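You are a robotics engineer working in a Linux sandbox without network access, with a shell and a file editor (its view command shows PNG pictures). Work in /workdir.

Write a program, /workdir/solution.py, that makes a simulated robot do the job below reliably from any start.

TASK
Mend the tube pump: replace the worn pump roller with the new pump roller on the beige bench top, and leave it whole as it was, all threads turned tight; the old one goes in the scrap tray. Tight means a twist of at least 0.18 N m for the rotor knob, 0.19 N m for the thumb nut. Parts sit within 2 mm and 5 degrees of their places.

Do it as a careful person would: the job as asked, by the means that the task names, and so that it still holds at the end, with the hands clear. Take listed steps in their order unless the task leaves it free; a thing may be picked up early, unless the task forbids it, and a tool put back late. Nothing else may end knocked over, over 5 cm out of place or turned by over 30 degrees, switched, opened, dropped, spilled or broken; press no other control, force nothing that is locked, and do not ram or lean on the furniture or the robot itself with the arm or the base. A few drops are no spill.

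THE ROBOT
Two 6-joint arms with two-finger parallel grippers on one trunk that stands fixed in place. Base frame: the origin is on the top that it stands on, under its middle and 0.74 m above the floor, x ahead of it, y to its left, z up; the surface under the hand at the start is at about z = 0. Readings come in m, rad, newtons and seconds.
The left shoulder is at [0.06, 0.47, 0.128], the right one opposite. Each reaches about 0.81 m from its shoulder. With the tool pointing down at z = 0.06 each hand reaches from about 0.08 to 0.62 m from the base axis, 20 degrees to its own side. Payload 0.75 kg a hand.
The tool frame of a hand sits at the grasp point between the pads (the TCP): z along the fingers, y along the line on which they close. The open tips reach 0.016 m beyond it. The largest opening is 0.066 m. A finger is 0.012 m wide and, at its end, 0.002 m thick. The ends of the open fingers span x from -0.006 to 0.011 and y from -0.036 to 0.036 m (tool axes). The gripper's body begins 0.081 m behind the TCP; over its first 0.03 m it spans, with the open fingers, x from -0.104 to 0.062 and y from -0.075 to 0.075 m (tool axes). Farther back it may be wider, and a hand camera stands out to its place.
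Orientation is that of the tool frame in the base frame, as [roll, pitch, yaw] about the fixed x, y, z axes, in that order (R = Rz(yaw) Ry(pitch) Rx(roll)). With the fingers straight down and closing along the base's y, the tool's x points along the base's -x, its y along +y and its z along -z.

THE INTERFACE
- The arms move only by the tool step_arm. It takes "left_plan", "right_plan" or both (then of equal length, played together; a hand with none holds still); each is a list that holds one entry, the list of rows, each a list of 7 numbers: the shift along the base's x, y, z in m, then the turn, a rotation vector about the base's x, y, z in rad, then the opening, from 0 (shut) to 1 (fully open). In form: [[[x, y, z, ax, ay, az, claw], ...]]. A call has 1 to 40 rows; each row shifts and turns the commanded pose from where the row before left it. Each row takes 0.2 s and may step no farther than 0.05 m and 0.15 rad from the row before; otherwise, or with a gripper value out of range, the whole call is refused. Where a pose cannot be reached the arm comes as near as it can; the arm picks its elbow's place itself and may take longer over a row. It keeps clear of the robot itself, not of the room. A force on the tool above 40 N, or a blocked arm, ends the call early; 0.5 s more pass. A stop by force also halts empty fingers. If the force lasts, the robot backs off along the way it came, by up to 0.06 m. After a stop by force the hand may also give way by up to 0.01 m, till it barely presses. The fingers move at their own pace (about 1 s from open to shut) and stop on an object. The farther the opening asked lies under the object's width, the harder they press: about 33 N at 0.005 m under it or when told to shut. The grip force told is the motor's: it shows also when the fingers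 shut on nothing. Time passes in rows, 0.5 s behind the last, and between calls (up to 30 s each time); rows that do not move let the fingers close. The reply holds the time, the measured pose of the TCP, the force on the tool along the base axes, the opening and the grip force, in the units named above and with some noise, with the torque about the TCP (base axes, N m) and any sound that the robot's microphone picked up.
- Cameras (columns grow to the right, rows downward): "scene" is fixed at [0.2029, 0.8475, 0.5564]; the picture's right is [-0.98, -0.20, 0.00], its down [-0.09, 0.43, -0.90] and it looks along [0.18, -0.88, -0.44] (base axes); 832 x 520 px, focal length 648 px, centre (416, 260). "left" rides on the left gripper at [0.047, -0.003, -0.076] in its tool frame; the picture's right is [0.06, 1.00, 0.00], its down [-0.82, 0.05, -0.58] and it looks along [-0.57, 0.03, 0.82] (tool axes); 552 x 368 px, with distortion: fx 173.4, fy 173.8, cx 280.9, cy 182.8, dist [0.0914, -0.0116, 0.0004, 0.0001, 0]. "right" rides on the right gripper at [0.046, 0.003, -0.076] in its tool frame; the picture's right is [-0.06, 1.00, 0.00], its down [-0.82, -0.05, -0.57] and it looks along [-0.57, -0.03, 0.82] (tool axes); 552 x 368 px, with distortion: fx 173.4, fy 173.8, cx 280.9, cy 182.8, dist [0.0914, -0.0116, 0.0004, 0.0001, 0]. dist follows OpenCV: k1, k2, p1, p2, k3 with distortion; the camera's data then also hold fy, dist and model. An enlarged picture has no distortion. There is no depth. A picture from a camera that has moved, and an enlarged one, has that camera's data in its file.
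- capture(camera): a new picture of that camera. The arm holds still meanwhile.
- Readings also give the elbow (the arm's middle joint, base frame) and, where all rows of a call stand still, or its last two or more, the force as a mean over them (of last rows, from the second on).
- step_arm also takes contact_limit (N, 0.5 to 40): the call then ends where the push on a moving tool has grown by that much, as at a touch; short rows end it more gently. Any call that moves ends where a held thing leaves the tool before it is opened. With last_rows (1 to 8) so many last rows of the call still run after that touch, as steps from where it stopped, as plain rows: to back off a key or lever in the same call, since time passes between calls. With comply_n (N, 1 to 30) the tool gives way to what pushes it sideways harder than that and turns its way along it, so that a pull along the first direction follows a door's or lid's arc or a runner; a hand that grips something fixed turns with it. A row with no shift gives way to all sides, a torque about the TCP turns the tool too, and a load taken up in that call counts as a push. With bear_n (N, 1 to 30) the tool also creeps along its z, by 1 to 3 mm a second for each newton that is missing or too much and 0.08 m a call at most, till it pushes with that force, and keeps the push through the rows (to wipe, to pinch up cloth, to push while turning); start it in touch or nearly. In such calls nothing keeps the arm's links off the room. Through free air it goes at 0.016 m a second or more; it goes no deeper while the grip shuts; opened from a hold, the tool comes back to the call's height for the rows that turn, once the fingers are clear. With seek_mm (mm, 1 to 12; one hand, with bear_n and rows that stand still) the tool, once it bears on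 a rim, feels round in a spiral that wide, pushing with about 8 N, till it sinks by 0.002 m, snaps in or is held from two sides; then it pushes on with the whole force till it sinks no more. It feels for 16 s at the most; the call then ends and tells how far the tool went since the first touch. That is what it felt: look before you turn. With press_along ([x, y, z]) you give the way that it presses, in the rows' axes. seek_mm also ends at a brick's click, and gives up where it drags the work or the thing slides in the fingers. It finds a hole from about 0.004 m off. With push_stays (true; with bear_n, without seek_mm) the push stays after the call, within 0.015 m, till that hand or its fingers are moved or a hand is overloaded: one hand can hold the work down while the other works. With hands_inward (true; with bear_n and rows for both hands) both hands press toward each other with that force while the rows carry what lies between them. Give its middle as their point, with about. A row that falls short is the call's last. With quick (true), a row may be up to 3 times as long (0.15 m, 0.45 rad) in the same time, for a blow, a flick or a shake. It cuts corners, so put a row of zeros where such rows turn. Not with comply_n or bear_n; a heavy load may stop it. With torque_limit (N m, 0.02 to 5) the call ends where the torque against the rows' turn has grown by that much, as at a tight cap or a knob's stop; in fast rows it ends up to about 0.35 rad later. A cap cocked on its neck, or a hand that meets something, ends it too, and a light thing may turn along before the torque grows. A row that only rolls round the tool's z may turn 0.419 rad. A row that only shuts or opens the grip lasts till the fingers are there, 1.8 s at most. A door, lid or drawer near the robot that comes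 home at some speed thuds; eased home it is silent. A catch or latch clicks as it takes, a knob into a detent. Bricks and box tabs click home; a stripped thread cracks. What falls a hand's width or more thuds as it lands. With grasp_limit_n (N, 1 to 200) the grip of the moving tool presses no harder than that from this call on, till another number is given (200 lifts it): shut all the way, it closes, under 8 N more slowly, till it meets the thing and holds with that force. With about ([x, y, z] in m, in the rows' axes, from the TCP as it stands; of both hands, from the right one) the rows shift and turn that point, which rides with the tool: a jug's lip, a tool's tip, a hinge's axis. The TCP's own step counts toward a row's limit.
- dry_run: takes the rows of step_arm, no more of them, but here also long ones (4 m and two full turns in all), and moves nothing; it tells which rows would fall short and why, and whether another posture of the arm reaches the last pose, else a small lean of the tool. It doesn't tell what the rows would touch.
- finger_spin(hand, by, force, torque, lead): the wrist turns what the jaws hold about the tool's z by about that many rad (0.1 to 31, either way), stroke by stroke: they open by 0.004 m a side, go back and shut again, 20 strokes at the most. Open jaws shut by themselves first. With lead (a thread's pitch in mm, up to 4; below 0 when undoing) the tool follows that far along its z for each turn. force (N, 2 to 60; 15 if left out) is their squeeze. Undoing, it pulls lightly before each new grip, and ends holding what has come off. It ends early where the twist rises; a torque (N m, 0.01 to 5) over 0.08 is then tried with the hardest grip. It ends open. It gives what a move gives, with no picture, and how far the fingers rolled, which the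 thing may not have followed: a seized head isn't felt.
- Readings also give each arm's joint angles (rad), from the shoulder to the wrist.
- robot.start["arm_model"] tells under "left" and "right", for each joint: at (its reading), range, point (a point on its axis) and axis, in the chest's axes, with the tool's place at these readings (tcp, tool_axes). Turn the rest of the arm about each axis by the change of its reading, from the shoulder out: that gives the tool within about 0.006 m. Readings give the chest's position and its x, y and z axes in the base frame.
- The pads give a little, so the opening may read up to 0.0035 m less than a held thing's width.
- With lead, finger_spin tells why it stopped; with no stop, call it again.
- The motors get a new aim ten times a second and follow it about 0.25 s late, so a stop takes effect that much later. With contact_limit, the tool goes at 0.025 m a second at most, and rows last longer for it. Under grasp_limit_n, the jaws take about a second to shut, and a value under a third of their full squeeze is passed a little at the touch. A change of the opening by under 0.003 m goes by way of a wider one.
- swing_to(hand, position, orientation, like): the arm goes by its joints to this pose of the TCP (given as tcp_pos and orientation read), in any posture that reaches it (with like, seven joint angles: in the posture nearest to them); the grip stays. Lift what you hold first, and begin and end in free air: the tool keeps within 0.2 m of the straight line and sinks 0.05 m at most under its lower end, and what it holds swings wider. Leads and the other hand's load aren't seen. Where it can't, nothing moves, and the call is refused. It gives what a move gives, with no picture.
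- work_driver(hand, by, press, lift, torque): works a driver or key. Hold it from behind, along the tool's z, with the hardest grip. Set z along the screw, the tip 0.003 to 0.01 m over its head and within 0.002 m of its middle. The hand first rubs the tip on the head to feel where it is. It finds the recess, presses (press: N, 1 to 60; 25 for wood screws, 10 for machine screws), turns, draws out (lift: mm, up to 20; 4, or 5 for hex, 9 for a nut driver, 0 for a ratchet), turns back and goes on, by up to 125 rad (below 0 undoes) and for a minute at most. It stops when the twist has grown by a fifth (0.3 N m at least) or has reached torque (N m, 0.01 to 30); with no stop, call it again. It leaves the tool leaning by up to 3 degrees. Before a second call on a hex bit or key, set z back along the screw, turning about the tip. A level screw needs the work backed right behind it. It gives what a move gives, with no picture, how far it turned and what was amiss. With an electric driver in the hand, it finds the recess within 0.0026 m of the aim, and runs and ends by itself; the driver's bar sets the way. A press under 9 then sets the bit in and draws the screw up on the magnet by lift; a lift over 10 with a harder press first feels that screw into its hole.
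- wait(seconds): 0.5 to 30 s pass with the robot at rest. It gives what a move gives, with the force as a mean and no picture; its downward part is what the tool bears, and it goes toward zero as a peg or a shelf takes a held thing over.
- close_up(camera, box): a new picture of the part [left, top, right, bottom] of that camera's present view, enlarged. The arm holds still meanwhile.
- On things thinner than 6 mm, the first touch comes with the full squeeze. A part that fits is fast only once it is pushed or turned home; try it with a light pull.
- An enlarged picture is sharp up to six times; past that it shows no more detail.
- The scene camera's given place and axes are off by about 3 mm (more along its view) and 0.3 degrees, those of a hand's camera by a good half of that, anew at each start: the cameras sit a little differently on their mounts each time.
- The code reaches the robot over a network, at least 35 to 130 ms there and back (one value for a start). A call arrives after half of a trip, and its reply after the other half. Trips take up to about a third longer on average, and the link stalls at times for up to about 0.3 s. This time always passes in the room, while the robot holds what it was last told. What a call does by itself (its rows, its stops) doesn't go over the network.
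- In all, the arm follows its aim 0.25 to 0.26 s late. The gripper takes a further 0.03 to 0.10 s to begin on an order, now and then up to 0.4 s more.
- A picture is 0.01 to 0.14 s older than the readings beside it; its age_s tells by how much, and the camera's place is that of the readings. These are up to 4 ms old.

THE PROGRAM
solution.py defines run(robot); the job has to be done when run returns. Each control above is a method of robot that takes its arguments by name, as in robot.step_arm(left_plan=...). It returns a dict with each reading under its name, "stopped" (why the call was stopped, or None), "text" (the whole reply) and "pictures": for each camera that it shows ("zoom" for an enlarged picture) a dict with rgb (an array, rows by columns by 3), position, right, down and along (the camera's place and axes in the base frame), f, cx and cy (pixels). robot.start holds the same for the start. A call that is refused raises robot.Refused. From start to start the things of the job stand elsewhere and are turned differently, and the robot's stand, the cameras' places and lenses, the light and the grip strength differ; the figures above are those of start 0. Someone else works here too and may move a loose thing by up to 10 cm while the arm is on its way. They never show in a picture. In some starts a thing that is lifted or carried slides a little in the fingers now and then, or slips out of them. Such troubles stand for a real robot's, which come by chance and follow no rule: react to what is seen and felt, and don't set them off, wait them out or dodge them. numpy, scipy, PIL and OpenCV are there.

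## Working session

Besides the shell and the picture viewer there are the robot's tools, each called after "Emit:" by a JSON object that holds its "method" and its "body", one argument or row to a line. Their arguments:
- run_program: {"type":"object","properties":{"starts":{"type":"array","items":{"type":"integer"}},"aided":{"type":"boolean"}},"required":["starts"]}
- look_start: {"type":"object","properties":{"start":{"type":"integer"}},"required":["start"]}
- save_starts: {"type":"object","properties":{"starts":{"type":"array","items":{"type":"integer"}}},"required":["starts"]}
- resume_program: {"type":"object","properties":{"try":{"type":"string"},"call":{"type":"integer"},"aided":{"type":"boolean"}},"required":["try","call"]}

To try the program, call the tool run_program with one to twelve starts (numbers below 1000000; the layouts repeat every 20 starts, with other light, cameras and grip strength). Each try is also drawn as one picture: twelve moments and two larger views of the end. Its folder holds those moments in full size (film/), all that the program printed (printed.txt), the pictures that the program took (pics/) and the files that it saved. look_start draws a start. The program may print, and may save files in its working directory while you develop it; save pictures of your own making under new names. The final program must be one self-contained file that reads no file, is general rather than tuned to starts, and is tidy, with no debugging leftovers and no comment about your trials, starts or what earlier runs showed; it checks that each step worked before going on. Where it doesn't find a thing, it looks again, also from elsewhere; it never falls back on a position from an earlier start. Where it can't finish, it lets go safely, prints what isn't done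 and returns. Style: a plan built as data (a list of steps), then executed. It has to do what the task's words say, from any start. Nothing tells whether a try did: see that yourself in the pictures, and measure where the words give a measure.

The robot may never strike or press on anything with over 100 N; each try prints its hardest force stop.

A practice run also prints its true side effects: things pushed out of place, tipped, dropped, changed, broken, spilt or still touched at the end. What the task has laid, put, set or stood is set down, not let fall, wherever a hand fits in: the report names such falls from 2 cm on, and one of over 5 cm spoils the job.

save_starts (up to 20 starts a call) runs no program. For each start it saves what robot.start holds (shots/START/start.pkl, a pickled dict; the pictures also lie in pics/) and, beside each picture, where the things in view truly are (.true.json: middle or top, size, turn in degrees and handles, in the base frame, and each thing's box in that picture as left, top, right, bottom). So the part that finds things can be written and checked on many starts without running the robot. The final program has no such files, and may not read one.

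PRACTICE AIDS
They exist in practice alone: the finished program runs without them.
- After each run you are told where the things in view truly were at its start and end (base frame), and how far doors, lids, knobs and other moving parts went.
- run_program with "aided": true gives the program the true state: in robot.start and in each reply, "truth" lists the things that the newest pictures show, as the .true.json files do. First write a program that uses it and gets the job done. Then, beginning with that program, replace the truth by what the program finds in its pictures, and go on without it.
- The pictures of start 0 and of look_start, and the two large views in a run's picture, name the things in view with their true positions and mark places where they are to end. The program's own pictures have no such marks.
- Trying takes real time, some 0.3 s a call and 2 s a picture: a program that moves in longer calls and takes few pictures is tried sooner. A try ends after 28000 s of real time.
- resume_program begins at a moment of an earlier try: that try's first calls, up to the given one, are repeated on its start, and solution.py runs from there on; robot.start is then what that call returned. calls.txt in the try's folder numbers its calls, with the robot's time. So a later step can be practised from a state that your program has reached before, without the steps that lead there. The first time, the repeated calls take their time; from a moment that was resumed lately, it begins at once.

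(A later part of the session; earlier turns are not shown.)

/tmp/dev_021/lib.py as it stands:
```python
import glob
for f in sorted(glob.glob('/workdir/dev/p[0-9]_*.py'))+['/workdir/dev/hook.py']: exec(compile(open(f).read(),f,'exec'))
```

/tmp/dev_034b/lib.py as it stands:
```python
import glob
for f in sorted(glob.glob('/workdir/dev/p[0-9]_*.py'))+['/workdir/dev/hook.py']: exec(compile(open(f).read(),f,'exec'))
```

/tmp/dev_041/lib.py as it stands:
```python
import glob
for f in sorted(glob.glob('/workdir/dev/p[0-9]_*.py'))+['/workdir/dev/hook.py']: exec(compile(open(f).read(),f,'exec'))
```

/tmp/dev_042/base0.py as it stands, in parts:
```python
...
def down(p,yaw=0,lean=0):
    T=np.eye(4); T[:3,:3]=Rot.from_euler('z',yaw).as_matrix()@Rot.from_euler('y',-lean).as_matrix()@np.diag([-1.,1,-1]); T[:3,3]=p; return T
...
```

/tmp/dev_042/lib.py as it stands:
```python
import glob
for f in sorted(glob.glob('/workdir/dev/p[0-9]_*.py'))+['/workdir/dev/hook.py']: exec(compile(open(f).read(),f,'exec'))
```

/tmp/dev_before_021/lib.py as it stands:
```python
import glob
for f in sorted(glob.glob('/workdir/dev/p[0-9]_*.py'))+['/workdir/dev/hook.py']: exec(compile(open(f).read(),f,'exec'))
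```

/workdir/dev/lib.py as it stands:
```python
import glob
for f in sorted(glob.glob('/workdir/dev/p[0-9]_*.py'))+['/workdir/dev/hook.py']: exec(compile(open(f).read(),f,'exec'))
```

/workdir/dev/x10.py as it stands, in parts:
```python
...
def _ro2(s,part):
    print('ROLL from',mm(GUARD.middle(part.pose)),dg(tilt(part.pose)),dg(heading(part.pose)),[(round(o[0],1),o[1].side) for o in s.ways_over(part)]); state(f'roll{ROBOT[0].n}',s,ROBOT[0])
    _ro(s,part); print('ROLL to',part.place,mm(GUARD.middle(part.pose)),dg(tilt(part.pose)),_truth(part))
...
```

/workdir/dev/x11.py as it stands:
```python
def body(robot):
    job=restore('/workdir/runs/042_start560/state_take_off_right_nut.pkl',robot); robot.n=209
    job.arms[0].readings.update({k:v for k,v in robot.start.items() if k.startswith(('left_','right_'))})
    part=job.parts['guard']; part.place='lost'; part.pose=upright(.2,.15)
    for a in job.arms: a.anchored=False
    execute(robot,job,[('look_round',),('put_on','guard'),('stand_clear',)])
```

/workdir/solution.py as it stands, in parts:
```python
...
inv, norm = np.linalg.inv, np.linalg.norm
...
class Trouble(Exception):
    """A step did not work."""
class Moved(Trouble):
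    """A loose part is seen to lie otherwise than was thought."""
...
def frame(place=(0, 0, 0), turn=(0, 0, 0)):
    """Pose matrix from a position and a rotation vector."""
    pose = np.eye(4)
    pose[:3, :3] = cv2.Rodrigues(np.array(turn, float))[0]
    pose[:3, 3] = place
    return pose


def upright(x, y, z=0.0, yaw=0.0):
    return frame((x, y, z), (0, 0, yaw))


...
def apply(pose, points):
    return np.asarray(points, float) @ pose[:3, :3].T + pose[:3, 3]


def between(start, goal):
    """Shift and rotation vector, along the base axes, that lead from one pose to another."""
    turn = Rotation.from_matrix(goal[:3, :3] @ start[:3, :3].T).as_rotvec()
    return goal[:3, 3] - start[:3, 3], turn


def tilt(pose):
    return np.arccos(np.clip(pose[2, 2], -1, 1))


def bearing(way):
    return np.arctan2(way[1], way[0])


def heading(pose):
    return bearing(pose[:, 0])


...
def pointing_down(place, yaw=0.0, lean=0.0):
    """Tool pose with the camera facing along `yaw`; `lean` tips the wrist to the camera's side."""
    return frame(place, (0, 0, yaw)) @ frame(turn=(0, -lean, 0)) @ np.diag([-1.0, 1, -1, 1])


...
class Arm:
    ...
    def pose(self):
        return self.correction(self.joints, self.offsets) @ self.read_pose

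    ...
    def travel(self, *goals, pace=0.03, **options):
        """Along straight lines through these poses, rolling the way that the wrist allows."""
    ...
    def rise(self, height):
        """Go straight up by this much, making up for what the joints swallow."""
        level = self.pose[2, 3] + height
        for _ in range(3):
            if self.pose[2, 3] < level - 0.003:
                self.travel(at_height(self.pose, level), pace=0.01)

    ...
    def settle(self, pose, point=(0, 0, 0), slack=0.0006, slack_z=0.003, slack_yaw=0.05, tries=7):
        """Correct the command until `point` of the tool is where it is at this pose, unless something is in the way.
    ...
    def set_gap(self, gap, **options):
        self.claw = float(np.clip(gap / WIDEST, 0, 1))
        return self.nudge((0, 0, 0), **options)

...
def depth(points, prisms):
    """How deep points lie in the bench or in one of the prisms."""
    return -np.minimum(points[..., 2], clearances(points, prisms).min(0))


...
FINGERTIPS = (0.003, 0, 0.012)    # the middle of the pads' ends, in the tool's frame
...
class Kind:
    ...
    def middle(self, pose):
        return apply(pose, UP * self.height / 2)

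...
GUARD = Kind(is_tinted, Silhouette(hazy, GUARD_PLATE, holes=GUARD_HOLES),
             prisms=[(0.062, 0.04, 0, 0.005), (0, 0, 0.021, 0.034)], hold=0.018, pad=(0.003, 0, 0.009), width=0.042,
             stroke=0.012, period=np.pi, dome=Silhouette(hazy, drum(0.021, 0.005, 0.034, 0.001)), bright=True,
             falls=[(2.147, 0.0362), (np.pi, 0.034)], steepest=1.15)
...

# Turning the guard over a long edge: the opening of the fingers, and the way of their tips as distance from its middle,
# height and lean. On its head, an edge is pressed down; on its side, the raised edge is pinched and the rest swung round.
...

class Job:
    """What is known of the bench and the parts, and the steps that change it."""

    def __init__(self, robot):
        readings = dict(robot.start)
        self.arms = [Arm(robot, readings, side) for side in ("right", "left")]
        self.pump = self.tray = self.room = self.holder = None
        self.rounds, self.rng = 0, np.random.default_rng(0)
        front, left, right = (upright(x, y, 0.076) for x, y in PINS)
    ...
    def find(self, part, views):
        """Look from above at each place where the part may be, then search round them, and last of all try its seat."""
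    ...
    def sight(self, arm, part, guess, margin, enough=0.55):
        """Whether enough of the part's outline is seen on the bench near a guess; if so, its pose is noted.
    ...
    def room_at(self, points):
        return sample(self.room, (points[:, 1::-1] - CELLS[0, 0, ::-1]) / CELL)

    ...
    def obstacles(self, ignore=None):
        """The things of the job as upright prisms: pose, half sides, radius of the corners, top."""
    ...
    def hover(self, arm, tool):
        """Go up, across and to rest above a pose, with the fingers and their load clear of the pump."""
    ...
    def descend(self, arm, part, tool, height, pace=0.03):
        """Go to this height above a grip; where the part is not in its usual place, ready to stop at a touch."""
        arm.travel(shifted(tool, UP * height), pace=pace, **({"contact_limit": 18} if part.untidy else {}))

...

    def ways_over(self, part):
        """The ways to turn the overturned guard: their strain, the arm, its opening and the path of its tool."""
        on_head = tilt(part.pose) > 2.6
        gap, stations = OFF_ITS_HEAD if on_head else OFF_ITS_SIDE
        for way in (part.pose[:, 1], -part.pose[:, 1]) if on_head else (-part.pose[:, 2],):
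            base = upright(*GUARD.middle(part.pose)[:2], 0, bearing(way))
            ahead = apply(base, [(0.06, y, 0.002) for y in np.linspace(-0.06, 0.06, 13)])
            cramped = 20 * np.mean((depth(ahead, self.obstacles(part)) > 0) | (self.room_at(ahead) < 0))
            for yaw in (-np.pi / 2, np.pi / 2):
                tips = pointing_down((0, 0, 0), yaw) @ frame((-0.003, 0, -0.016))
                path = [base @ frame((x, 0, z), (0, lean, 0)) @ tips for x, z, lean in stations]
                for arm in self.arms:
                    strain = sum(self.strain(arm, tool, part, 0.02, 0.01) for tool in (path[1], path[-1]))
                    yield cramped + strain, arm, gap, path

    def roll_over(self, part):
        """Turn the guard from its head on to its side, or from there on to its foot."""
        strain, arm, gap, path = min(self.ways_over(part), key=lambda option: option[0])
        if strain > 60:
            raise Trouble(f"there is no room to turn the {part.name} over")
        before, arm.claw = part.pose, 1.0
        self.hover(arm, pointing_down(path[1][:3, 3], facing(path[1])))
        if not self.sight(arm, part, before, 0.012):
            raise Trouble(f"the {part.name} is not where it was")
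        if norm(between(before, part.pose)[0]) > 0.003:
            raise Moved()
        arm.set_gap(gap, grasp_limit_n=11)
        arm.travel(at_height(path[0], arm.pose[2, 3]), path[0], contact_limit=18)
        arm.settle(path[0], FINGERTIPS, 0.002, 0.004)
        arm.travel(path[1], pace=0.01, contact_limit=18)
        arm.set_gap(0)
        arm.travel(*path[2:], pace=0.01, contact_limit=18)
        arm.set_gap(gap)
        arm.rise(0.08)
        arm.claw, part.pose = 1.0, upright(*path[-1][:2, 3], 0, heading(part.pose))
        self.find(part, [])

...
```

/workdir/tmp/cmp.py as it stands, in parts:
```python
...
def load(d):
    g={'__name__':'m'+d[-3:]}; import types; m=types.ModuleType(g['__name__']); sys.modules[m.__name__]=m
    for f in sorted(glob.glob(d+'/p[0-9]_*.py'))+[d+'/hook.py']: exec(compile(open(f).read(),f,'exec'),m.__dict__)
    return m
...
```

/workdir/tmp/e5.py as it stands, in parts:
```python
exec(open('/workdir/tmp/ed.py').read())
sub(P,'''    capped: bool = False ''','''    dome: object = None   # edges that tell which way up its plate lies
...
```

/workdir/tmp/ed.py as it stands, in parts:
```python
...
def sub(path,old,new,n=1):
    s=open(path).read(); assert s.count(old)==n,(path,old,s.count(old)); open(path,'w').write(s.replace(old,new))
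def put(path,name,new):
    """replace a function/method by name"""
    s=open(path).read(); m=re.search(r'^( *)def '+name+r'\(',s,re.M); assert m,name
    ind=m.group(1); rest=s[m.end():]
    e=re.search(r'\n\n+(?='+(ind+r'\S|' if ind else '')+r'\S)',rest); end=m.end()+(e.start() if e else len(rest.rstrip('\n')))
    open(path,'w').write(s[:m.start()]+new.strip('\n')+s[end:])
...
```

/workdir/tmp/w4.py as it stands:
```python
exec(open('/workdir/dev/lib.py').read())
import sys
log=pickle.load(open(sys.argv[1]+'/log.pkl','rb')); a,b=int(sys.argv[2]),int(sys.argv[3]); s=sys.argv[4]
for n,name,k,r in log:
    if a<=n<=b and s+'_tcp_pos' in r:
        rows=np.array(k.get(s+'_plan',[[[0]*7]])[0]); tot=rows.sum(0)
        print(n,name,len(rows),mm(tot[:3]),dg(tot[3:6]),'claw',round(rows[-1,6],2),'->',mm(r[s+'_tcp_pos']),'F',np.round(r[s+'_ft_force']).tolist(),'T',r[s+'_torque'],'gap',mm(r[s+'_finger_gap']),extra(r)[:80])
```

Emit:
{"method": "resume_program", "body": {
  "try": "042_start560",
  "call": 209,
  "aided": true
}}

```text
start 560: the program ran to its end; ended at 428 s after 96 calls; force stops 1, the hardest at 40 N; side effects: none; picture: runs/046_start560/film.png
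truly, at the start (base frame, m): pump roller middle [0.416, -0.091, 0.011], turned 25.0 degrees; pump roller middle [0.329, 0.034, 0.087], turned -90.0 degrees; rotor disc middle [0.32, 0.05, 0.105], turned -90.0 degrees; pump guard middle [0.32, 0.05, 0.124], turned -90.0 degrees; rotor knob middle [0.32, 0.05, 0.122], turned -90.0 degrees; thumb nut middle [0.32, 0.1, 0.134], turned -90.0 degrees; thumb nut middle [0.32, 0.0, 0.134], turned -90.0 degrees; worn pump roller middle [0.302, 0.05, 0.087], turned -90.0 degrees; pump scrap top [0.279, -0.145, 0.004], turned -84.0 degrees; scrap tray middle [0.279, -0.145, 0.014], turned -84.0 degrees; pump drive middle [0.32, 0.05, 0.06], turned -90.0 degrees; leaflet middle [0.529, 0.193, 0.133], turned -99.0 degrees; pinion middle [0.28, -0.41, 0.011], turned -88.0 degrees
truly, at the end (base frame, m): pump roller middle [0.416, -0.091, 0.011], turned 25.0 degrees; pump roller middle [0.328, 0.033, 0.087], turned -89.0 degrees; pump roller middle [0.328, 0.065, 0.087], turned -89.0 degrees; rotor disc middle [0.319, 0.049, 0.105], turned -89.0 degrees; pump guard middle [0.149, 0.195, 0.026], turned -116.0 degrees; rotor knob middle [0.319, 0.049, 0.122], turned -89.0 degrees; thumb nut middle [0.18, 0.072, 0.022], turned -165.0 degrees; thumb nut middle [0.309, 0.191, 0.022], turned -138.0 degrees; worn pump roller middle [0.3, 0.048, 0.087], turned -89.0 degrees; pump scrap top [0.279, -0.145, 0.004], turned -84.0 degrees; pinion middle [0.28, -0.41, 0.011], turned -88.0 degrees; scrap tray middle [0.279, -0.145, 0.014], turned -84.0 degrees; clamp finger middle [0.4, -0.45, 0.018], turned -96.0 degrees; pump drive middle [0.319, 0.049, 0.06], turned -89.0 degrees
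calls | 305 | t | 428 | Trouble: stopped in row 5 (left hand): the force o | Trouble: there is no room to turn the guard over | Not done: put on guard; stand clear
```

```bash
cd /workdir; grep -n "ROLL\|Trouble\|roll_over" runs/046_start560/trace.txt | cut -c1-260| head -20; python3 tmp/w4.py 046_start560 238 275 left | cut -c1-200; ls runs/046_start560/film
```

```text
82:ROLL from [143.9, 197.7, 16.8] 179.9 64.4 [(np.float64(inf), 'right'), (np.float64(8.0), 'left'), (np.float64(inf), 'right'), (np.float64(8.1), 'left'), (np.float64(inf), 'right'), (np.float64(inf), 'left'), (np.float64(inf), 'right'), (np.float64(inf), 'le
88:[249-258 t362] roll_over(guard) RAISED Trouble stopped in row 5 (left hand): the force on the tool passed its limit at 40 N (the readings are from after the stop); the commanded pose is now the measured one
89:Trouble: stopped in row 5 (left hand): the force on the tool passed its limit at 40 N (the readings are from after the stop); the commanded pose is now the measured one
172:ROLL from [154.7, 194.0, 26.9] 123.9 -115.7 [(np.float64(inf), 'right'), (np.float64(inf), 'left'), (np.float64(inf), 'right'), (np.float64(inf), 'left')]
174:[301-301 t423] roll_over(guard) RAISED Trouble there is no room to turn the guard over
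175:Trouble: there is no room to turn the guard over
00_282s.png
01_297s.png
02_297s.png
03_315s.png
04_333s.png
05_352s.png
06_352s.png
07_372s.png
08_393s.png
09_415s.png
10_415s.png
11_428s.pngTraceback (most recent call last):
  File "/workdir/tmp/w4.py", line 3, in <module>
    log=pickle.load(open(sys.argv[1]+'/log.pkl','rb')); a,b=int(sys.argv[2]),int(sys.argv[3]); s=sys.argv[4]
                    ~~~~^^^^^^^^^^^^^^^^^^^^^^^^^^^^^
FileNotFoundError: [Errno 2] No such file or directory: '046_start560/log.pkl'
```

```bash
cd /workdir; cat tmp/w4.py; python3 tmp/w4.py runs/046_start560 38 52 left | cut -c1-220; sed -n 82,90p runs/046_start560/trace.txt | cut -c1-300; tail -n +38 runs/046_start560/calls.txt | sed -n '205,225p' | cut -c1-200
```

```text
exec(open('/workdir/dev/lib.py').read())
import sys
log=pickle.load(open(sys.argv[1]+'/log.pkl','rb')); a,b=int(sys.argv[2]),int(sys.argv[3]); s=sys.argv[4]
for n,name,k,r in log:
    if a<=n<=b and s+'_tcp_pos' in r:
        rows=np.array(k.get(s+'_plan',[[[0]*7]])[0]); tot=rows.sum(0)
        print(n,name,len(rows),mm(tot[:3]),dg(tot[3:6]),'claw',round(rows[-1,6],2),'->',mm(r[s+'_tcp_pos']),'F',np.round(r[s+'_ft_force']).tolist(),'T',r[s+'_torque'],'gap',mm(r[s+'_finger_gap']),extra(r)[:80])
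ROLL from [143.9, 197.7, 16.8] 179.9 64.4 [(np.float64(inf), 'right'), (np.float64(8.0), 'left'), (np.float64(inf), 'right'), (np.float64(8.1), 'left'), (np.float64(inf), 'right'), (np.float64(inf), 'left'), (np.float64(inf), 'right'), (np.float64(inf), 'left')]
STATE roll249 call 249
      v17 fit_resting 0.89/177 moved [0.3, 0.8, 0.1] [0.0, 0.0, 0.1]
      v17 fit_resting 0.90/178 moved [0.3, 0.8, 0.0] [0.0, 0.0, 0.1]
[252-253 t347] sight(left guard) True F[0.0, -0.0, 1.0] gap 66.1
   ! 258 stopped in row 5 (left hand): the force on the tool passed its limit at 40 N (the readings are from after the stop); the commanded pose is now the measured one stopped in row 5 (left hand): the force on the tool passed its limit at 40 N (the readings are from after the stop); the commanded 
[249-258 t362] roll_over(guard) RAISED Trouble stopped in row 5 (left hand): the force on the tool passed its limit at 40 N (the readings are from after the stop); the commanded pose is now the measured one
Trouble: stopped in row 5 (left hand): the force on the tool passed its limit at 40 N (the readings are from after the stop); the commanded pose is now the measured one
[258-261 t368] free_hands() 
242 329.1 s close_up
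243 331.1 s step_arm
244 331.2 s close_up
245 333.3 s step_arm
246 333.4 s close_up
247 337.0 s step_arm
248 339.6 s step_arm
249 339.7 s close_up
250 342.4 s step_arm
251 346.5 s step_arm
252 347.3 s swing_to
253 347.3 s close_up
254 352.1 s step_arm
255 356.6 s step_arm
256 358.3 s step_arm
257 359.0 s step_arm
258 361.5 s step_arm
259 362.3 s step_arm
260 363.4 s step_arm
261 368.1 s step_arm
262 372.0 s step_arm
```

```bash
cd /workdir; python3 tmp/w4.py runs/046_start560 250 261 left | cut -c1-240; python3 - <<'EOF'
exec(open('/workdir/dev/lib.py').read())
log=pickle.load(open('runs/046_start560/log.pkl','rb'))
for n,name,k,r in log:
    if 254<=n<=259 and 'left_tcp_pos' in r:
        print(n,r['left_joint angles'],r['left_orientation'])
        if n==258: print(np.round(np.array(k['left_plan'][0]),4)); print(r['text'][:600])
EOF
```

```text
250 step_arm 1 [0, 0, 0] [0.0, 0.0, 0.0] claw 0 -> [148.5, 348.9, 320.1] F [0.0, -0.0, 1.0] T [-0.05, -0.04, -0.05] gap 66.1 
251 step_arm 17 [21.7, -169.6, -153.0] [0.6, 1.1, -115.4] claw 1.0 -> [166.7, 185.9, 164.4] F [-1.0, 2.0, -0.0] T [0.06, -0.01, 0.01] gap 66.1 
252 swing_to 1 [0, 0, 0] [0.0, 0.0, 0.0] claw 0 -> [166.7, 186.4, 164.3] F [0.0, -0.0, 1.0] T [-0.07, -0.02, -0.03] gap 66.1 
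254 step_arm 1 [0.0, 0.0, 0.0] [0.0, 0.0, 0.0] claw 0.0 -> [166.2, 187.3, 163.9] F [1.0, -1.0, 0.0] T [-0.06, -0.04, 0.0] gap 0.0 
255 step_arm 4 [3.7, -7.9, -88.6] [-1.8, -0.8, -0.4] claw 0.0 -> [170.6, 179.9, 78.3] F [-0.0, -1.0, 1.0] T [0.06, 0.0, 0.0] gap 0.0 
256 step_arm 3 [-0.3, -0.7, -26.4] [0.2, -0.2, -0.1] claw 0.0 -> [171.1, 178.6, 53.1] F [0.0, 0.0, 1.0] T [0.04, 0.04, 0.01] gap 0.0 
257 step_arm 1 [0.0, 0.0, 0.0] [0.0, 0.0, 0.0] claw 0.0 -> [170.4, 179.0, 52.2] F [-0.0, 0.0, 1.0] T [0.08, 0.02, 0.0] gap 0.0 
258 step_arm 5 [27.1, -13.9, -27.9] [10.5, 20.6, 0.0] claw 0.0 -> [192.0, 170.0, 25.8] F [-2.0, 1.0, 5.0] T [-0.4, -0.44, 0.15] gap 0.0 stopped in row 5 (left hand): the force on the tool passed its limit at 40 N (th
259 step_arm 1 [0, 0, 0] [0.0, 0.0, 0.0] claw 0 -> [192.0, 170.0, 25.7] F [0.0, 1.0, 4.0] T [-0.29, -0.33, 0.1] gap 0.0 
260 step_arm 1 [0.0, 0.0, 0.0] [0.0, 0.0, 0.0] claw 0.44 -> [192.1, 170.0, 25.7] F [0.0, 1.0, 3.0] T [-0.12, -0.11, 0.11] gap 29.0 
261 step_arm 20 [0.1, -0.3, 293.6] [-3.4, -1.0, 1.1] claw 0.44 -> [194.8, 167.5, 318.6] F [-1.0, 2.0, -3.0] T [-0.07, -0.01, 0.02] gap 29.0 
254 [1.211, -0.138, 0.0, 1.944, 0.0, 1.374, -0.857] [-3.114, -0.023, 1.075]
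255 [1.206, -0.026, 0.0, 2.128, 0.002, 1.042, -0.869] [-3.142, 0.002, 1.066]
256 [1.208, 0.024, 0.0, 2.164, -0.002, 0.951, -0.866] [3.14, 0.0, 1.068]
257 [1.208, 0.024, 0.0, 2.168, -0.002, 0.949, -0.864] [3.14, 0.0, 1.068]
258 [1.044, 0.316, 0.0, 1.909, 0.195, 1.244, -1.103] [-2.772, -0.01, 1.087]
[[ 0.0061 -0.0032 -0.0045  0.0398  0.065   0.0001  0.    ]
 [ 0.0061 -0.0032 -0.0045  0.0313  0.0708 -0.0019  0.    ]
 [ 0.005  -0.0025 -0.0063  0.0439  0.0702  0.0014  0.    ]
 [ 0.005  -0.0025 -0.0063  0.0373  0.0749  0.0005  0.    ]
 [ 0.005  -0.0025 -0.0063  0.0303  0.079   0.      0.    ]]
t: 361.5
left_tcp_pos: [0.192, 0.17, 0.0258]
left_orientation: [-2.772, -0.01, 1.087]
left_ft_force: [-2.5, 1.3, 5.4]
left_torque: [-0.4, -0.44, 0.15]
left_finger_gap: 0.0
left_grasp_force: 0.0
left_joint angles: [1.044, 0.316, 0.0, 1.909, 0.195, 1.244, -1.103]
left_elbow: [0.1337, 0.3392, 0.3943]
right_tcp_pos: [0.1467, -0.3574, 0.3228]
right_orientation: [-3.108, -0.032, 3.126]
right_ft_force: [0.2, -0.6, 0.0]
right_torque: [0.01, 0.0, -0.01]
right_finger_gap: 0.0662
right_grasp_force: 0.0
right_joint angles: [0.906, -0.62, 0.0, 1.794, 0.007, 2.012, 0.922]
right_elbow: [-0.0165, -0.5691, 0.4
259 [1.044, 0.316, 0.0, 1.909, 0.194, 1.243, -1.103] [-2.774, -0.01, 1.086]
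```

View /workdir/runs/046_start560/film.png

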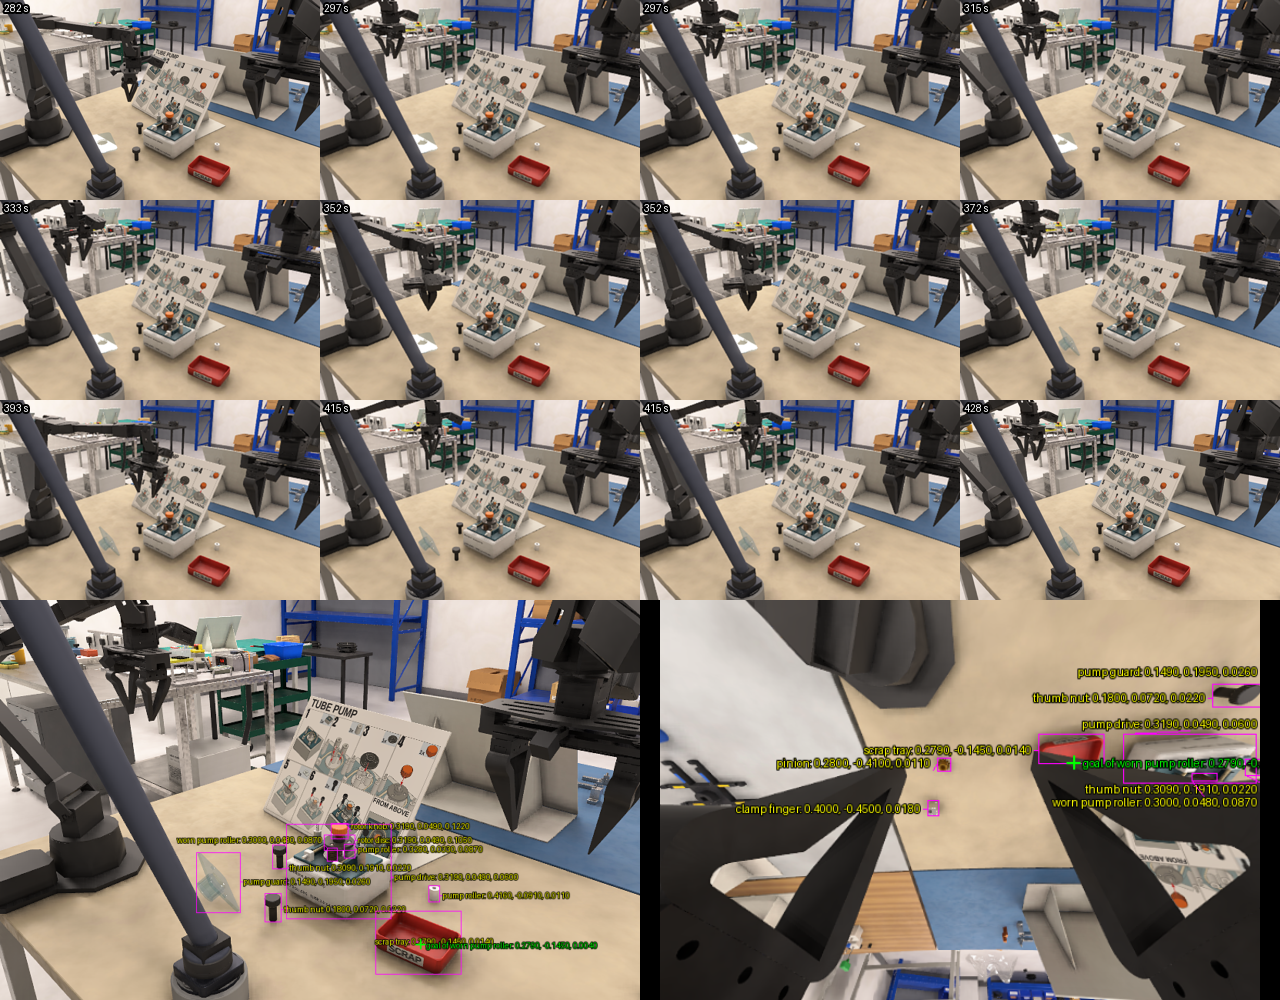

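```bash
cd /workdir; cat > tmp/e1.py <<'EOF'
exec(open('/workdir/tmp/ed.py').read())
s=open(J).read()
a=s.index("# Turning the guard over"); b=s.index("class Job:")
s=s[:a]+'''# Turning the guard over a long edge, in stations of the fingertips: their distance from its middle, their height, and
# the opening that they take there. On its head, an edge is pressed down. On its side, the raised edge is pinched, the
# plate stood on its other edge, and led over.
OFF_ITS_HEAD = [(0.035, 0.06, 0), (0.035, 0.034, 0), (0.048, 0.026, 0), (0.06, 0.01, 0)]
OFF_ITS_SIDE = [(-0.005, 0.09, 0.03), (-0.005, 0.054, 0), (-0.005, 0.095, 0), (-0.03, 0.095, 0), (-0.03, 0.066, 0.018),
                (0.03, 0.064, 0.04)]


'''+s[b:]
open(J,'w').write(s)
put(J,'ways_over','''
    def ways_over(self, part):
        """The ways to turn the overturned guard: their strain, the arm, and the poses and openings of its tool."""
        on_head = tilt(part.pose) > 2.6
        for way in (part.pose[:, 1], -part.pose[:, 1]) if on_head else (-part.pose[:, 2],):
            base = upright(*GUARD.middle(part.pose)[:2], 0, bearing(way))
            ahead = apply(base, [(0.06, y, 0.002) for y in np.linspace(-0.06, 0.06, 13)])
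            cramped = 3 * np.mean((depth(ahead, self.obstacles(part)) > 0) | (self.room_at(ahead) < 0))
            for yaw in (-np.pi / 2, np.pi / 2):
                path = [(base @ pointing_down((x, 0, z), yaw) @ frame((-0.003, 0, -0.016)), gap)
                        for x, z, gap in (OFF_ITS_HEAD if on_head else OFF_ITS_SIDE)]
                for arm in self.arms:
                    yield cramped + max(self.strain(arm, tool, part, 0.02, 0.01) for tool, _ in path), arm, path
''')
put(J,'roll_over','''
    def roll_over(self, part):
        """Turn the guard from its head on to its side, or from there on to its foot."""
        strain, arm, path = min(self.ways_over(part), key=lambda option: option[0])
        if strain > 5:
            raise Trouble(f"there is no room to turn the {part.name} over")
        before, start, arm.claw = part.pose, path[0][0], 1.0
        self.hover(arm, start)
        if not self.sight(arm, part, before, 0.012):
            raise Trouble(f"the {part.name} is not where it was")
        if norm(between(before, part.pose)[0]) > 0.003:
            raise Moved()
        self.descend(arm, part, start, 0)
        arm.settle(start, FINGERTIPS, 0.002, 0.004)
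        for tool, gap in path:
            arm.travel(tool, pace=0.01, contact_limit=18)
            arm.set_gap(gap, grasp_limit_n=11)
        arm.rise(0.08)
        arm.claw, part.pose = 1.0, upright(*before[:2, 3], 0, heading(before))
        self.find(part, [])
''')
EOF
python3 tmp/e1.py
cat dev/p[0-9]_*.py dev/hook.py dev/x3.py dev/x10.py dev/x11.py | sed 's/^    RESUME/    pass/' > solution.py; python3 -c "import ast;ast.parse(open('solution.py').read())"; awk 'length>120{print FILENAME": "FNR}' dev/p[0-9]_*.py
```

```text
(no output)
```

Emit:
{"method": "resume_program", "body": {
  "try": "042_start560",
  "call": 209,
  "aided": true
}}

```text
start 560: the program ran to its end; ended at 493 s after 143 calls; force stops 0; side effects: none; picture: runs/047_start560/film.png
truly, at the start (base frame, m): pump roller middle [0.416, -0.091, 0.011], turned 25.0 degrees; pump roller middle [0.329, 0.034, 0.087], turned -90.0 degrees; rotor disc middle [0.32, 0.05, 0.105], turned -90.0 degrees; pump guard middle [0.32, 0.05, 0.124], turned -90.0 degrees; rotor knob middle [0.32, 0.05, 0.122], turned -90.0 degrees; thumb nut middle [0.32, 0.1, 0.134], turned -90.0 degrees; thumb nut middle [0.32, 0.0, 0.134], turned -90.0 degrees; worn pump roller middle [0.302, 0.05, 0.087], turned -90.0 degrees; pump scrap top [0.279, -0.145, 0.004], turned -84.0 degrees; scrap tray middle [0.279, -0.145, 0.014], turned -84.0 degrees; pump drive middle [0.32, 0.05, 0.06], turned -90.0 degrees; leaflet middle [0.529, 0.193, 0.133], turned -99.0 degrees; pinion middle [0.28, -0.41, 0.011], turned -88.0 degrees
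truly, at the end (base frame, m): pump roller middle [0.416, -0.091, 0.011], turned 25.0 degrees; pump roller middle [0.328, 0.033, 0.087], turned -89.0 degrees; pump roller middle [0.328, 0.065, 0.087], turned -89.0 degrees; rotor disc middle [0.319, 0.049, 0.105], turned -89.0 degrees; pump guard middle [0.319, 0.049, 0.124], turned -89.0 degrees; rotor knob middle [0.319, 0.049, 0.122], turned -89.0 degrees; thumb nut middle [0.18, 0.072, 0.022], turned -165.0 degrees; thumb nut middle [0.309, 0.191, 0.022], turned -138.0 degrees; worn pump roller middle [0.3, 0.048, 0.087], turned -89.0 degrees; pump scrap top [0.279, -0.145, 0.004], turned -84.0 degrees; pinion middle [0.28, -0.41, 0.011], turned -88.0 degrees; scrap tray middle [0.279, -0.145, 0.014], turned -84.0 degrees; clamp finger middle [0.4, -0.45, 0.018], turned -96.0 degrees
calls | 352 | t | 493 | The pump is mended.
```

```bash
cd /workdir; grep -n "ROLL\|Trouble\|roll_over" runs/047_start560/trace.txt | sed 's/np.float64//g' | cut -c1-260| head -20; python3 tmp/w4.py runs/047_start560 255 305 left | cut -c1-190
```

```text
82:ROLL from [144.3, 197.3, 16.4] 179.9 64.6 [((inf), 'right'), ((0.1), 'left'), ((inf), 'right'), ((0.1), 'left'), ((inf), 'right'), ((0.1), 'left'), ((inf), 'right'), ((0.1), 'left')]
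151:[249-267 t372] roll_over(guard) 
152:ROLL to bench [134.0, 205.1, 16.8] 180.0 [([128.0, 206.0, 17.0], 180, -112.0)]
153:ROLL from [134.0, 205.1, 16.8] 180.0 68.2 [((inf), 'right'), ((0.1), 'left'), ((inf), 'right'), ((0.1), 'left'), ((inf), 'right'), ((0.1), 'left'), ((inf), 'right'), ((0.1), 'left')]
222:[267-282 t398] roll_over(guard) 
223:ROLL to bench [129.0, 201.3, 16.4] 179.9 [([123.0, 203.0, 17.0], 180, -109.0)]
224:ROLL from [129.0, 201.3, 16.4] 179.9 71.0 [((inf), 'right'), ((0.1), 'left'), ((inf), 'right'), ((0.1), 'left'), ((inf), 'right'), ((0.2), 'left'), ((inf), 'right'), ((0.1), 'left')]
293:[282-297 t424] roll_over(guard) 
294:ROLL to bench [149.4, 199.1, 27.1] 123.8 [([143.0, 201.0, 26.0], 124, -110.0)]
295:ROLL from [149.4, 199.1, 27.1] 123.8 -109.6 [((inf), 'right'), ((0.1), 'left'), ((inf), 'right'), ((0.1), 'left')]
304:[297-316 t457] roll_over(guard) 
305:ROLL to bench [151.2, 195.8, 17.2] 0.0 [([145.0, 197.0, 17.0], 0, -110.0)]
255 step_arm 1 [-1.3, 0.3, -2.9] [0.1, 0.4, -0.4] claw 1.0 -> [170.2, 179.5, 76.5] F [1.0, -0.0, 1.0] T [0.07, -0.01, -0.04] gap 65.8 
256 step_arm 1 [0.2, -0.3, -1.1] [0.1, -0.4, 0.1] claw 1.0 -> [170.2, 179.0, 75.6] F [1.0, 0.0, 1.0] T [0.07, 0.06, 0.0] gap 65.8 
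257 step_arm 1 [0.0, 0.0, 0.0] [0.0, 0.0, 0.0] claw 0.0 -> [169.3, 180.3, 73.5] F [-1.0, 0.0, 0.0] T [0.05, -0.03, -0.03] gap 0.0 
258 step_arm 3 [0.6, -1.5, -23.7] [-0.3, -0.1, -0.0] claw 0.0 -> [170.6, 177.9, 50.6] F [1.0, -0.0, 1.0] T [0.06, 0.04, 0.04] gap 0.0 
259 step_arm 1 [0.0, 0.0, 0.0] [0.0, 0.0, 0.0] claw 0.0 -> [170.6, 177.9, 50.3] F [0.0, -1.0, 1.0] T [0.06, 0.03, 0.02] gap 0.0 
260 step_arm 2 [11.3, -4.3, -9.2] [0.1, 0.1, -0.1] claw 0.0 -> [179.2, 178.9, 38.0] F [-1.0, 2.0, 2.0] T [0.07, 0.01, 0.05] gap 0.0 
261 step_arm 1 [0.0, 0.0, 0.0] [0.0, 0.0, 0.0] claw 0.0 -> [179.2, 178.7, 38.0] F [-1.0, 2.0, 0.0] T [0.05, -0.01, 0.03] gap 0.0 
262 step_arm 3 [13.5, -11.0, -12.5] [-0.7, -0.2, -0.1] claw 0.0 -> [191.4, 165.9, 26.3] F [-1.0, 0.0, -0.0] T [0.09, 0.05, 0.04] gap 0.0 
263 step_arm 1 [0.0, 0.0, 0.0] [0.0, 0.0, 0.0] claw 0.0 -> [191.5, 165.6, 26.3] F [-1.0, 1.0, 1.0] T [0.07, 0.05, -0.02] gap 0.0 
264 step_arm 9 [-0.1, -0.4, 80.0] [-0.1, -0.1, -0.0] claw 0.0 -> [193.2, 164.4, 97.7] F [1.0, 0.0, -2.0] T [-0.05, -0.03, -0.01] gap 0.0 
265 step_arm 1 [-0.1, 0.2, 8.3] [0.0, 0.1, -0.0] claw 0.0 -> [193.5, 163.9, 105.8] F [-1.0, -1.0, -2.0] T [-0.09, 0.0, 0.0] gap 0.0 
266 step_arm 14 [-73.3, 101.7, 213.0] [-0.6, -0.6, 42.7] claw 1.0 -> [122.8, 259.7, 329.3] F [1.0, -2.0, 1.0] T [-0.06, -0.02, 0.0] gap 65.9 
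268 step_arm 9 [38.1, -70.8, -161.7] [1.1, 1.5, -38.7] claw 1.0 -> [160.1, 193.4, 171.3] F [0.0, -0.0, 2.0] T [0.07, -0.01, -0.01] gap 65.9 
270 step_arm 4 [0.7, -4.9, -95.6] [0.1, -0.3, -0.1] claw 1.0 -> [161.3, 188.4, 73.1] F [0.0, -1.0, 1.0] T [0.01, 0.05, 0.01] gap 65.9 
271 step_arm 1 [-0.5, 0.1, 2.6] [0.2, -0.2, -0.1] claw 1.0 -> [160.8, 188.7, 72.9] F [1.0, -0.0, -0.0] T [-0.08, 0.01, 0.03] gap 65.9 
272 step_arm 1 [0.0, 0.0, 0.0] [0.0, 0.0, 0.0] claw 0.0 -> [159.1, 189.3, 72.9] F [0.0, -0.0, -0.0] T [-0.01, -0.04, -0.03] gap 0.0 
273 step_arm 3 [1.8, -0.1, -23.4] [-0.2, 0.1, 0.2] claw 0.0 -> [161.7, 187.9, 53.2] F [0.0, -1.0, 2.0] T [0.06, 0.03, 0.01] gap 0.0 
274 step_arm 1 [0.0, 0.0, 0.0] [0.0, 0.0, 0.0] claw 0.0 -> [161.6, 188.0, 53.0] F [-0.0, -0.0, 1.0] T [0.04, 0.01, -0.01] gap 0.0 
275 step_arm 2 [11.8, -4.0, -11.6] [0.1, 0.2, 0.3] claw 0.0 -> [171.0, 189.3, 38.5] F [-1.0, 2.0, 1.0] T [0.08, 0.0, -0.02] gap 0.0 
276 step_arm 1 [0.0, 0.0, 0.0] [0.0, 0.0, 0.0] claw 0.0 -> [171.2, 189.1, 38.5] F [-1.0, 2.0, 1.0] T [0.04, -0.01, -0.07] gap 0.0 
277 step_arm 3 [12.8, -10.0, -13.1] [-0.8, -0.2, -0.5] claw 0.0 -> [183.6, 180.0, 25.0] F [-1.0, 2.0, 0.0] T [0.07, 0.05, -0.02] gap 0.0 
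278 step_arm 1 [0.0, 0.0, 0.0] [0.0, 0.0, 0.0] claw 0.0 -> [183.6, 179.2, 24.6] F [-1.0, 2.0, 0.0] T [0.08, 0.01, -0.01] gap 0.0 
279 step_arm 8 [0.3, -0.2, 79.8] [-0.0, -0.1, 0.0] claw 0.0 -> [184.4, 178.4, 98.5] F [-1.0, 0.0, -1.0] T [-0.07, -0.01, -0.01] gap 0.0 
280 step_arm 1 [-0.0, -0.0, 5.7] [0.1, -0.1, 0.0] claw 0.0 -> [184.7, 178.0, 103.7] F [-0.0, 0.0, -1.0] T [-0.06, -0.05, 0.0] gap 0.0 
281 step_arm 13 [-72.1, 93.6, 215.4] [-0.5, -0.9, 37.4] claw 1.0 -> [116.2, 263.5, 327.9] F [0.0, -1.0, 1.0] T [-0.06, 0.02, -0.02] gap 65.9 
283 step_arm 9 [40.5, -77.1, -160.2] [0.9, 1.8, -34.3] claw 1.0 -> [155.6, 190.7, 169.6] F [0.0, 0.0, 1.0] T [0.04, 0.02, -0.03] gap 65.9 
285 step_arm 4 [1.0, -3.9, -94.1] [-0.0, -0.3, -0.6] claw 1.0 -> [156.5, 187.7, 76.3] F [1.0, -0.0, 2.0] T [0.09, 0.03, 0.05] gap 65.9 
286 step_arm 1 [0.2, -0.7, -1.1] [0.2, -0.1, -0.0] claw 1.0 -> [156.7, 187.6, 74.0] F [-0.0, 0.0, 1.0] T [0.04, 0.03, 0.03] gap 65.9 
287 step_arm 1 [0.0, 0.0, 0.0] [0.0, 0.0, 0.0] claw 0.0 -> [156.5, 187.6, 73.2] F [0.0, -1.0, 1.0] T [0.02, 0.06, 0.01] gap 0.2 
288 step_arm 3 [0.2, -0.7, -23.6] [-0.3, 0.0, 0.1] claw 0.0 -> [156.7, 185.0, 50.5] F [0.0, -0.0, 1.0] T [0.07, 0.03, -0.03] gap 0.2 
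289 step_arm 1 [0.0, 0.0, 0.0] [0.0, 0.0, 0.0] claw 0.0 -> [156.9, 185.0, 50.2] F [-0.0, -1.0, 3.0] T [0.09, 0.01, 0.01] gap 0.2 
290 step_arm 2 [11.9, -2.6, -8.6] [0.2, 0.1, 0.2] claw 0.0 -> [166.3, 186.9, 39.3] F [0.0, 2.0, -0.0] T [0.07, 0.01, -0.01] gap 0.2 
291 step_arm 1 [0.0, 0.0, 0.0] [0.0, 0.0, 0.0] claw 0.0 -> [166.3, 186.8, 39.3] F [0.0, 1.0, 0.0] T [0.08, 0.02, 0.04] gap 0.2 
292 step_arm 3 [13.9, -9.0, -13.4] [-0.7, -0.4, -0.2] claw 0.0 -> [179.5, 179.3, 24.7] F [-1.0, 2.0, -1.0] T [0.04, 0.04, 0.0] gap 0.2 
293 step_arm 1 [0.0, 0.0, 0.0] [0.0, 0.0, 0.0] claw 0.0 -> [179.8, 178.6, 24.9] F [-1.0, 2.0, 1.0] T [0.03, 0.01, 0.0] gap 0.2 
294 step_arm 9 [0.6, 0.1, 79.9] [-0.0, -0.0, 0.1] claw 0.0 -> [180.7, 177.6, 97.6] F [0.0, -1.0, -2.0] T [-0.05, 0.01, 0.02] gap 0.2 
295 step_arm 1 [-0.1, 0.2, 6.7] [-0.0, 0.1, 0.0] claw 0.0 -> [180.8, 177.5, 104.1] F [0.0, 0.0, -1.0] T [-0.06, 0.0, -0.02] gap 0.2 
296 step_arm 13 [-72.0, 91.1, 215.3] [-0.8, -0.8, 33.6] claw 1.0 -> [113.1, 261.1, 329.7] F [0.0, -0.0, 1.0] T [-0.09, -0.02, -0.01] gap 65.9 
298 step_arm 8 [26.6, -63.4, -162.3] [1.4, 1.2, -34.0] claw 1.0 -> [136.5, 202.9, 167.4] F [0.0, -0.0, 1.0] T [0.08, -0.01, 0.03] gap 65.9 
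300 step_arm 3 [3.0, -4.8, -61.8] [0.0, -0.0, -0.1] claw 1.0 -> [139.8, 197.8, 107.2] F [-0.0, -1.0, 0.0] T [0.06, 0.02, 0.01] gap 65.9 
301 step_arm 1 [-0.4, 0.0, -1.6] [-0.1, -0.1, -0.0] claw 1.0 -> [139.8, 197.2, 105.5] F [0.0, -1.0, 1.0] T [0.07, -0.01, 0.02] gap 65.9 
302 step_arm 1 [0.0, 0.0, 0.0] [0.0, 0.0, 0.0] claw 0.45 -> [139.4, 198.3, 103.6] F [-1.0, 0.0, -0.0] T [-0.06, -0.07, -0.01] gap 29.9 
303 step_arm 4 [0.1, -0.4, -33.7] [-0.1, -0.2, -0.1] claw 0.45 -> [139.9, 196.6, 71.5] F [1.0, -0.0, 1.0] T [0.09, 0.05, -0.01] gap 29.9 
304 step_arm 1 [0.0, 0.0, 0.0] [0.0, 0.0, 0.0] claw 0.0 -> [139.4, 197.2, 69.0] F [-0.0, 0.0, 4.0] T [-0.02, -0.04, 0.04] gap 13.7 
305 step_arm 5 [0.4, 0.3, 41.6] [0.0, 0.2, 0.2] claw 0.0 -> [139.3, 200.5, 102.8] F [0.0, -0.0, -1.0] T [-0.08, -0.04, 0.01] gap 4.5 
```

```bash
cd /workdir; python3 - <<'EOF'
exec(open('/workdir/tmp/ed.py').read())
sub(J,"[(0.035, 0.06, 0), (0.035, 0.034, 0), (0.048, 0.026, 0), (0.06, 0.01, 0)]","[(0.03, 0.06, 0), (0.03, 0.034, 0), (0.04, 0.027, 0), (0.053, 0.011, 0)]")
EOF
cat dev/p[0-9]_*.py dev/hook.py dev/x3.py dev/x10.py dev/x11.py | sed 's/^    RESUME/    pass/' > solution.py
```

```text
(no output)
```

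Emit:
{"method": "resume_program", "body": {
  "try": "042_start560",
  "call": 209,
  "aided": true
}}

```text
start 560: the program ran to its end; ended at 464 s after 143 calls; force stops 0; side effects: none; picture: runs/048_start560/film.png
truly, at the start (base frame, m): pump roller middle [0.416, -0.091, 0.011], turned 25.0 degrees; pump roller middle [0.329, 0.034, 0.087], turned -90.0 degrees; rotor disc middle [0.32, 0.05, 0.105], turned -90.0 degrees; pump guard middle [0.32, 0.05, 0.124], turned -90.0 degrees; rotor knob middle [0.32, 0.05, 0.122], turned -90.0 degrees; thumb nut middle [0.32, 0.1, 0.134], turned -90.0 degrees; thumb nut middle [0.32, 0.0, 0.134], turned -90.0 degrees; worn pump roller middle [0.302, 0.05, 0.087], turned -90.0 degrees; pump scrap top [0.279, -0.145, 0.004], turned -84.0 degrees; scrap tray middle [0.279, -0.145, 0.014], turned -84.0 degrees; pump drive middle [0.32, 0.05, 0.06], turned -90.0 degrees; leaflet middle [0.529, 0.193, 0.133], turned -99.0 degrees; pinion middle [0.28, -0.41, 0.011], turned -88.0 degrees
truly, at the end (base frame, m): pump roller middle [0.416, -0.091, 0.011], turned 25.0 degrees; pump roller middle [0.328, 0.033, 0.087], turned -89.0 degrees; pump roller middle [0.328, 0.065, 0.087], turned -89.0 degrees; rotor disc middle [0.319, 0.049, 0.105], turned -89.0 degrees; pump guard middle [0.319, 0.05, 0.124], turned -89.0 degrees; rotor knob middle [0.319, 0.049, 0.122], turned -89.0 degrees; thumb nut middle [0.18, 0.072, 0.022], turned -165.0 degrees; thumb nut middle [0.309, 0.191, 0.022], turned -138.0 degrees; worn pump roller middle [0.3, 0.048, 0.087], turned -89.0 degrees; pump scrap top [0.279, -0.145, 0.004], turned -84.0 degrees; pinion middle [0.28, -0.41, 0.011], turned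 -88.0 degrees; scrap tray middle [0.279, -0.145, 0.014], turned -84.0 degrees; clamp finger middle [0.4, -0.45, 0.018], turned -96.0 degrees
calls | 352 | t | 464 | The pump is mended.
```

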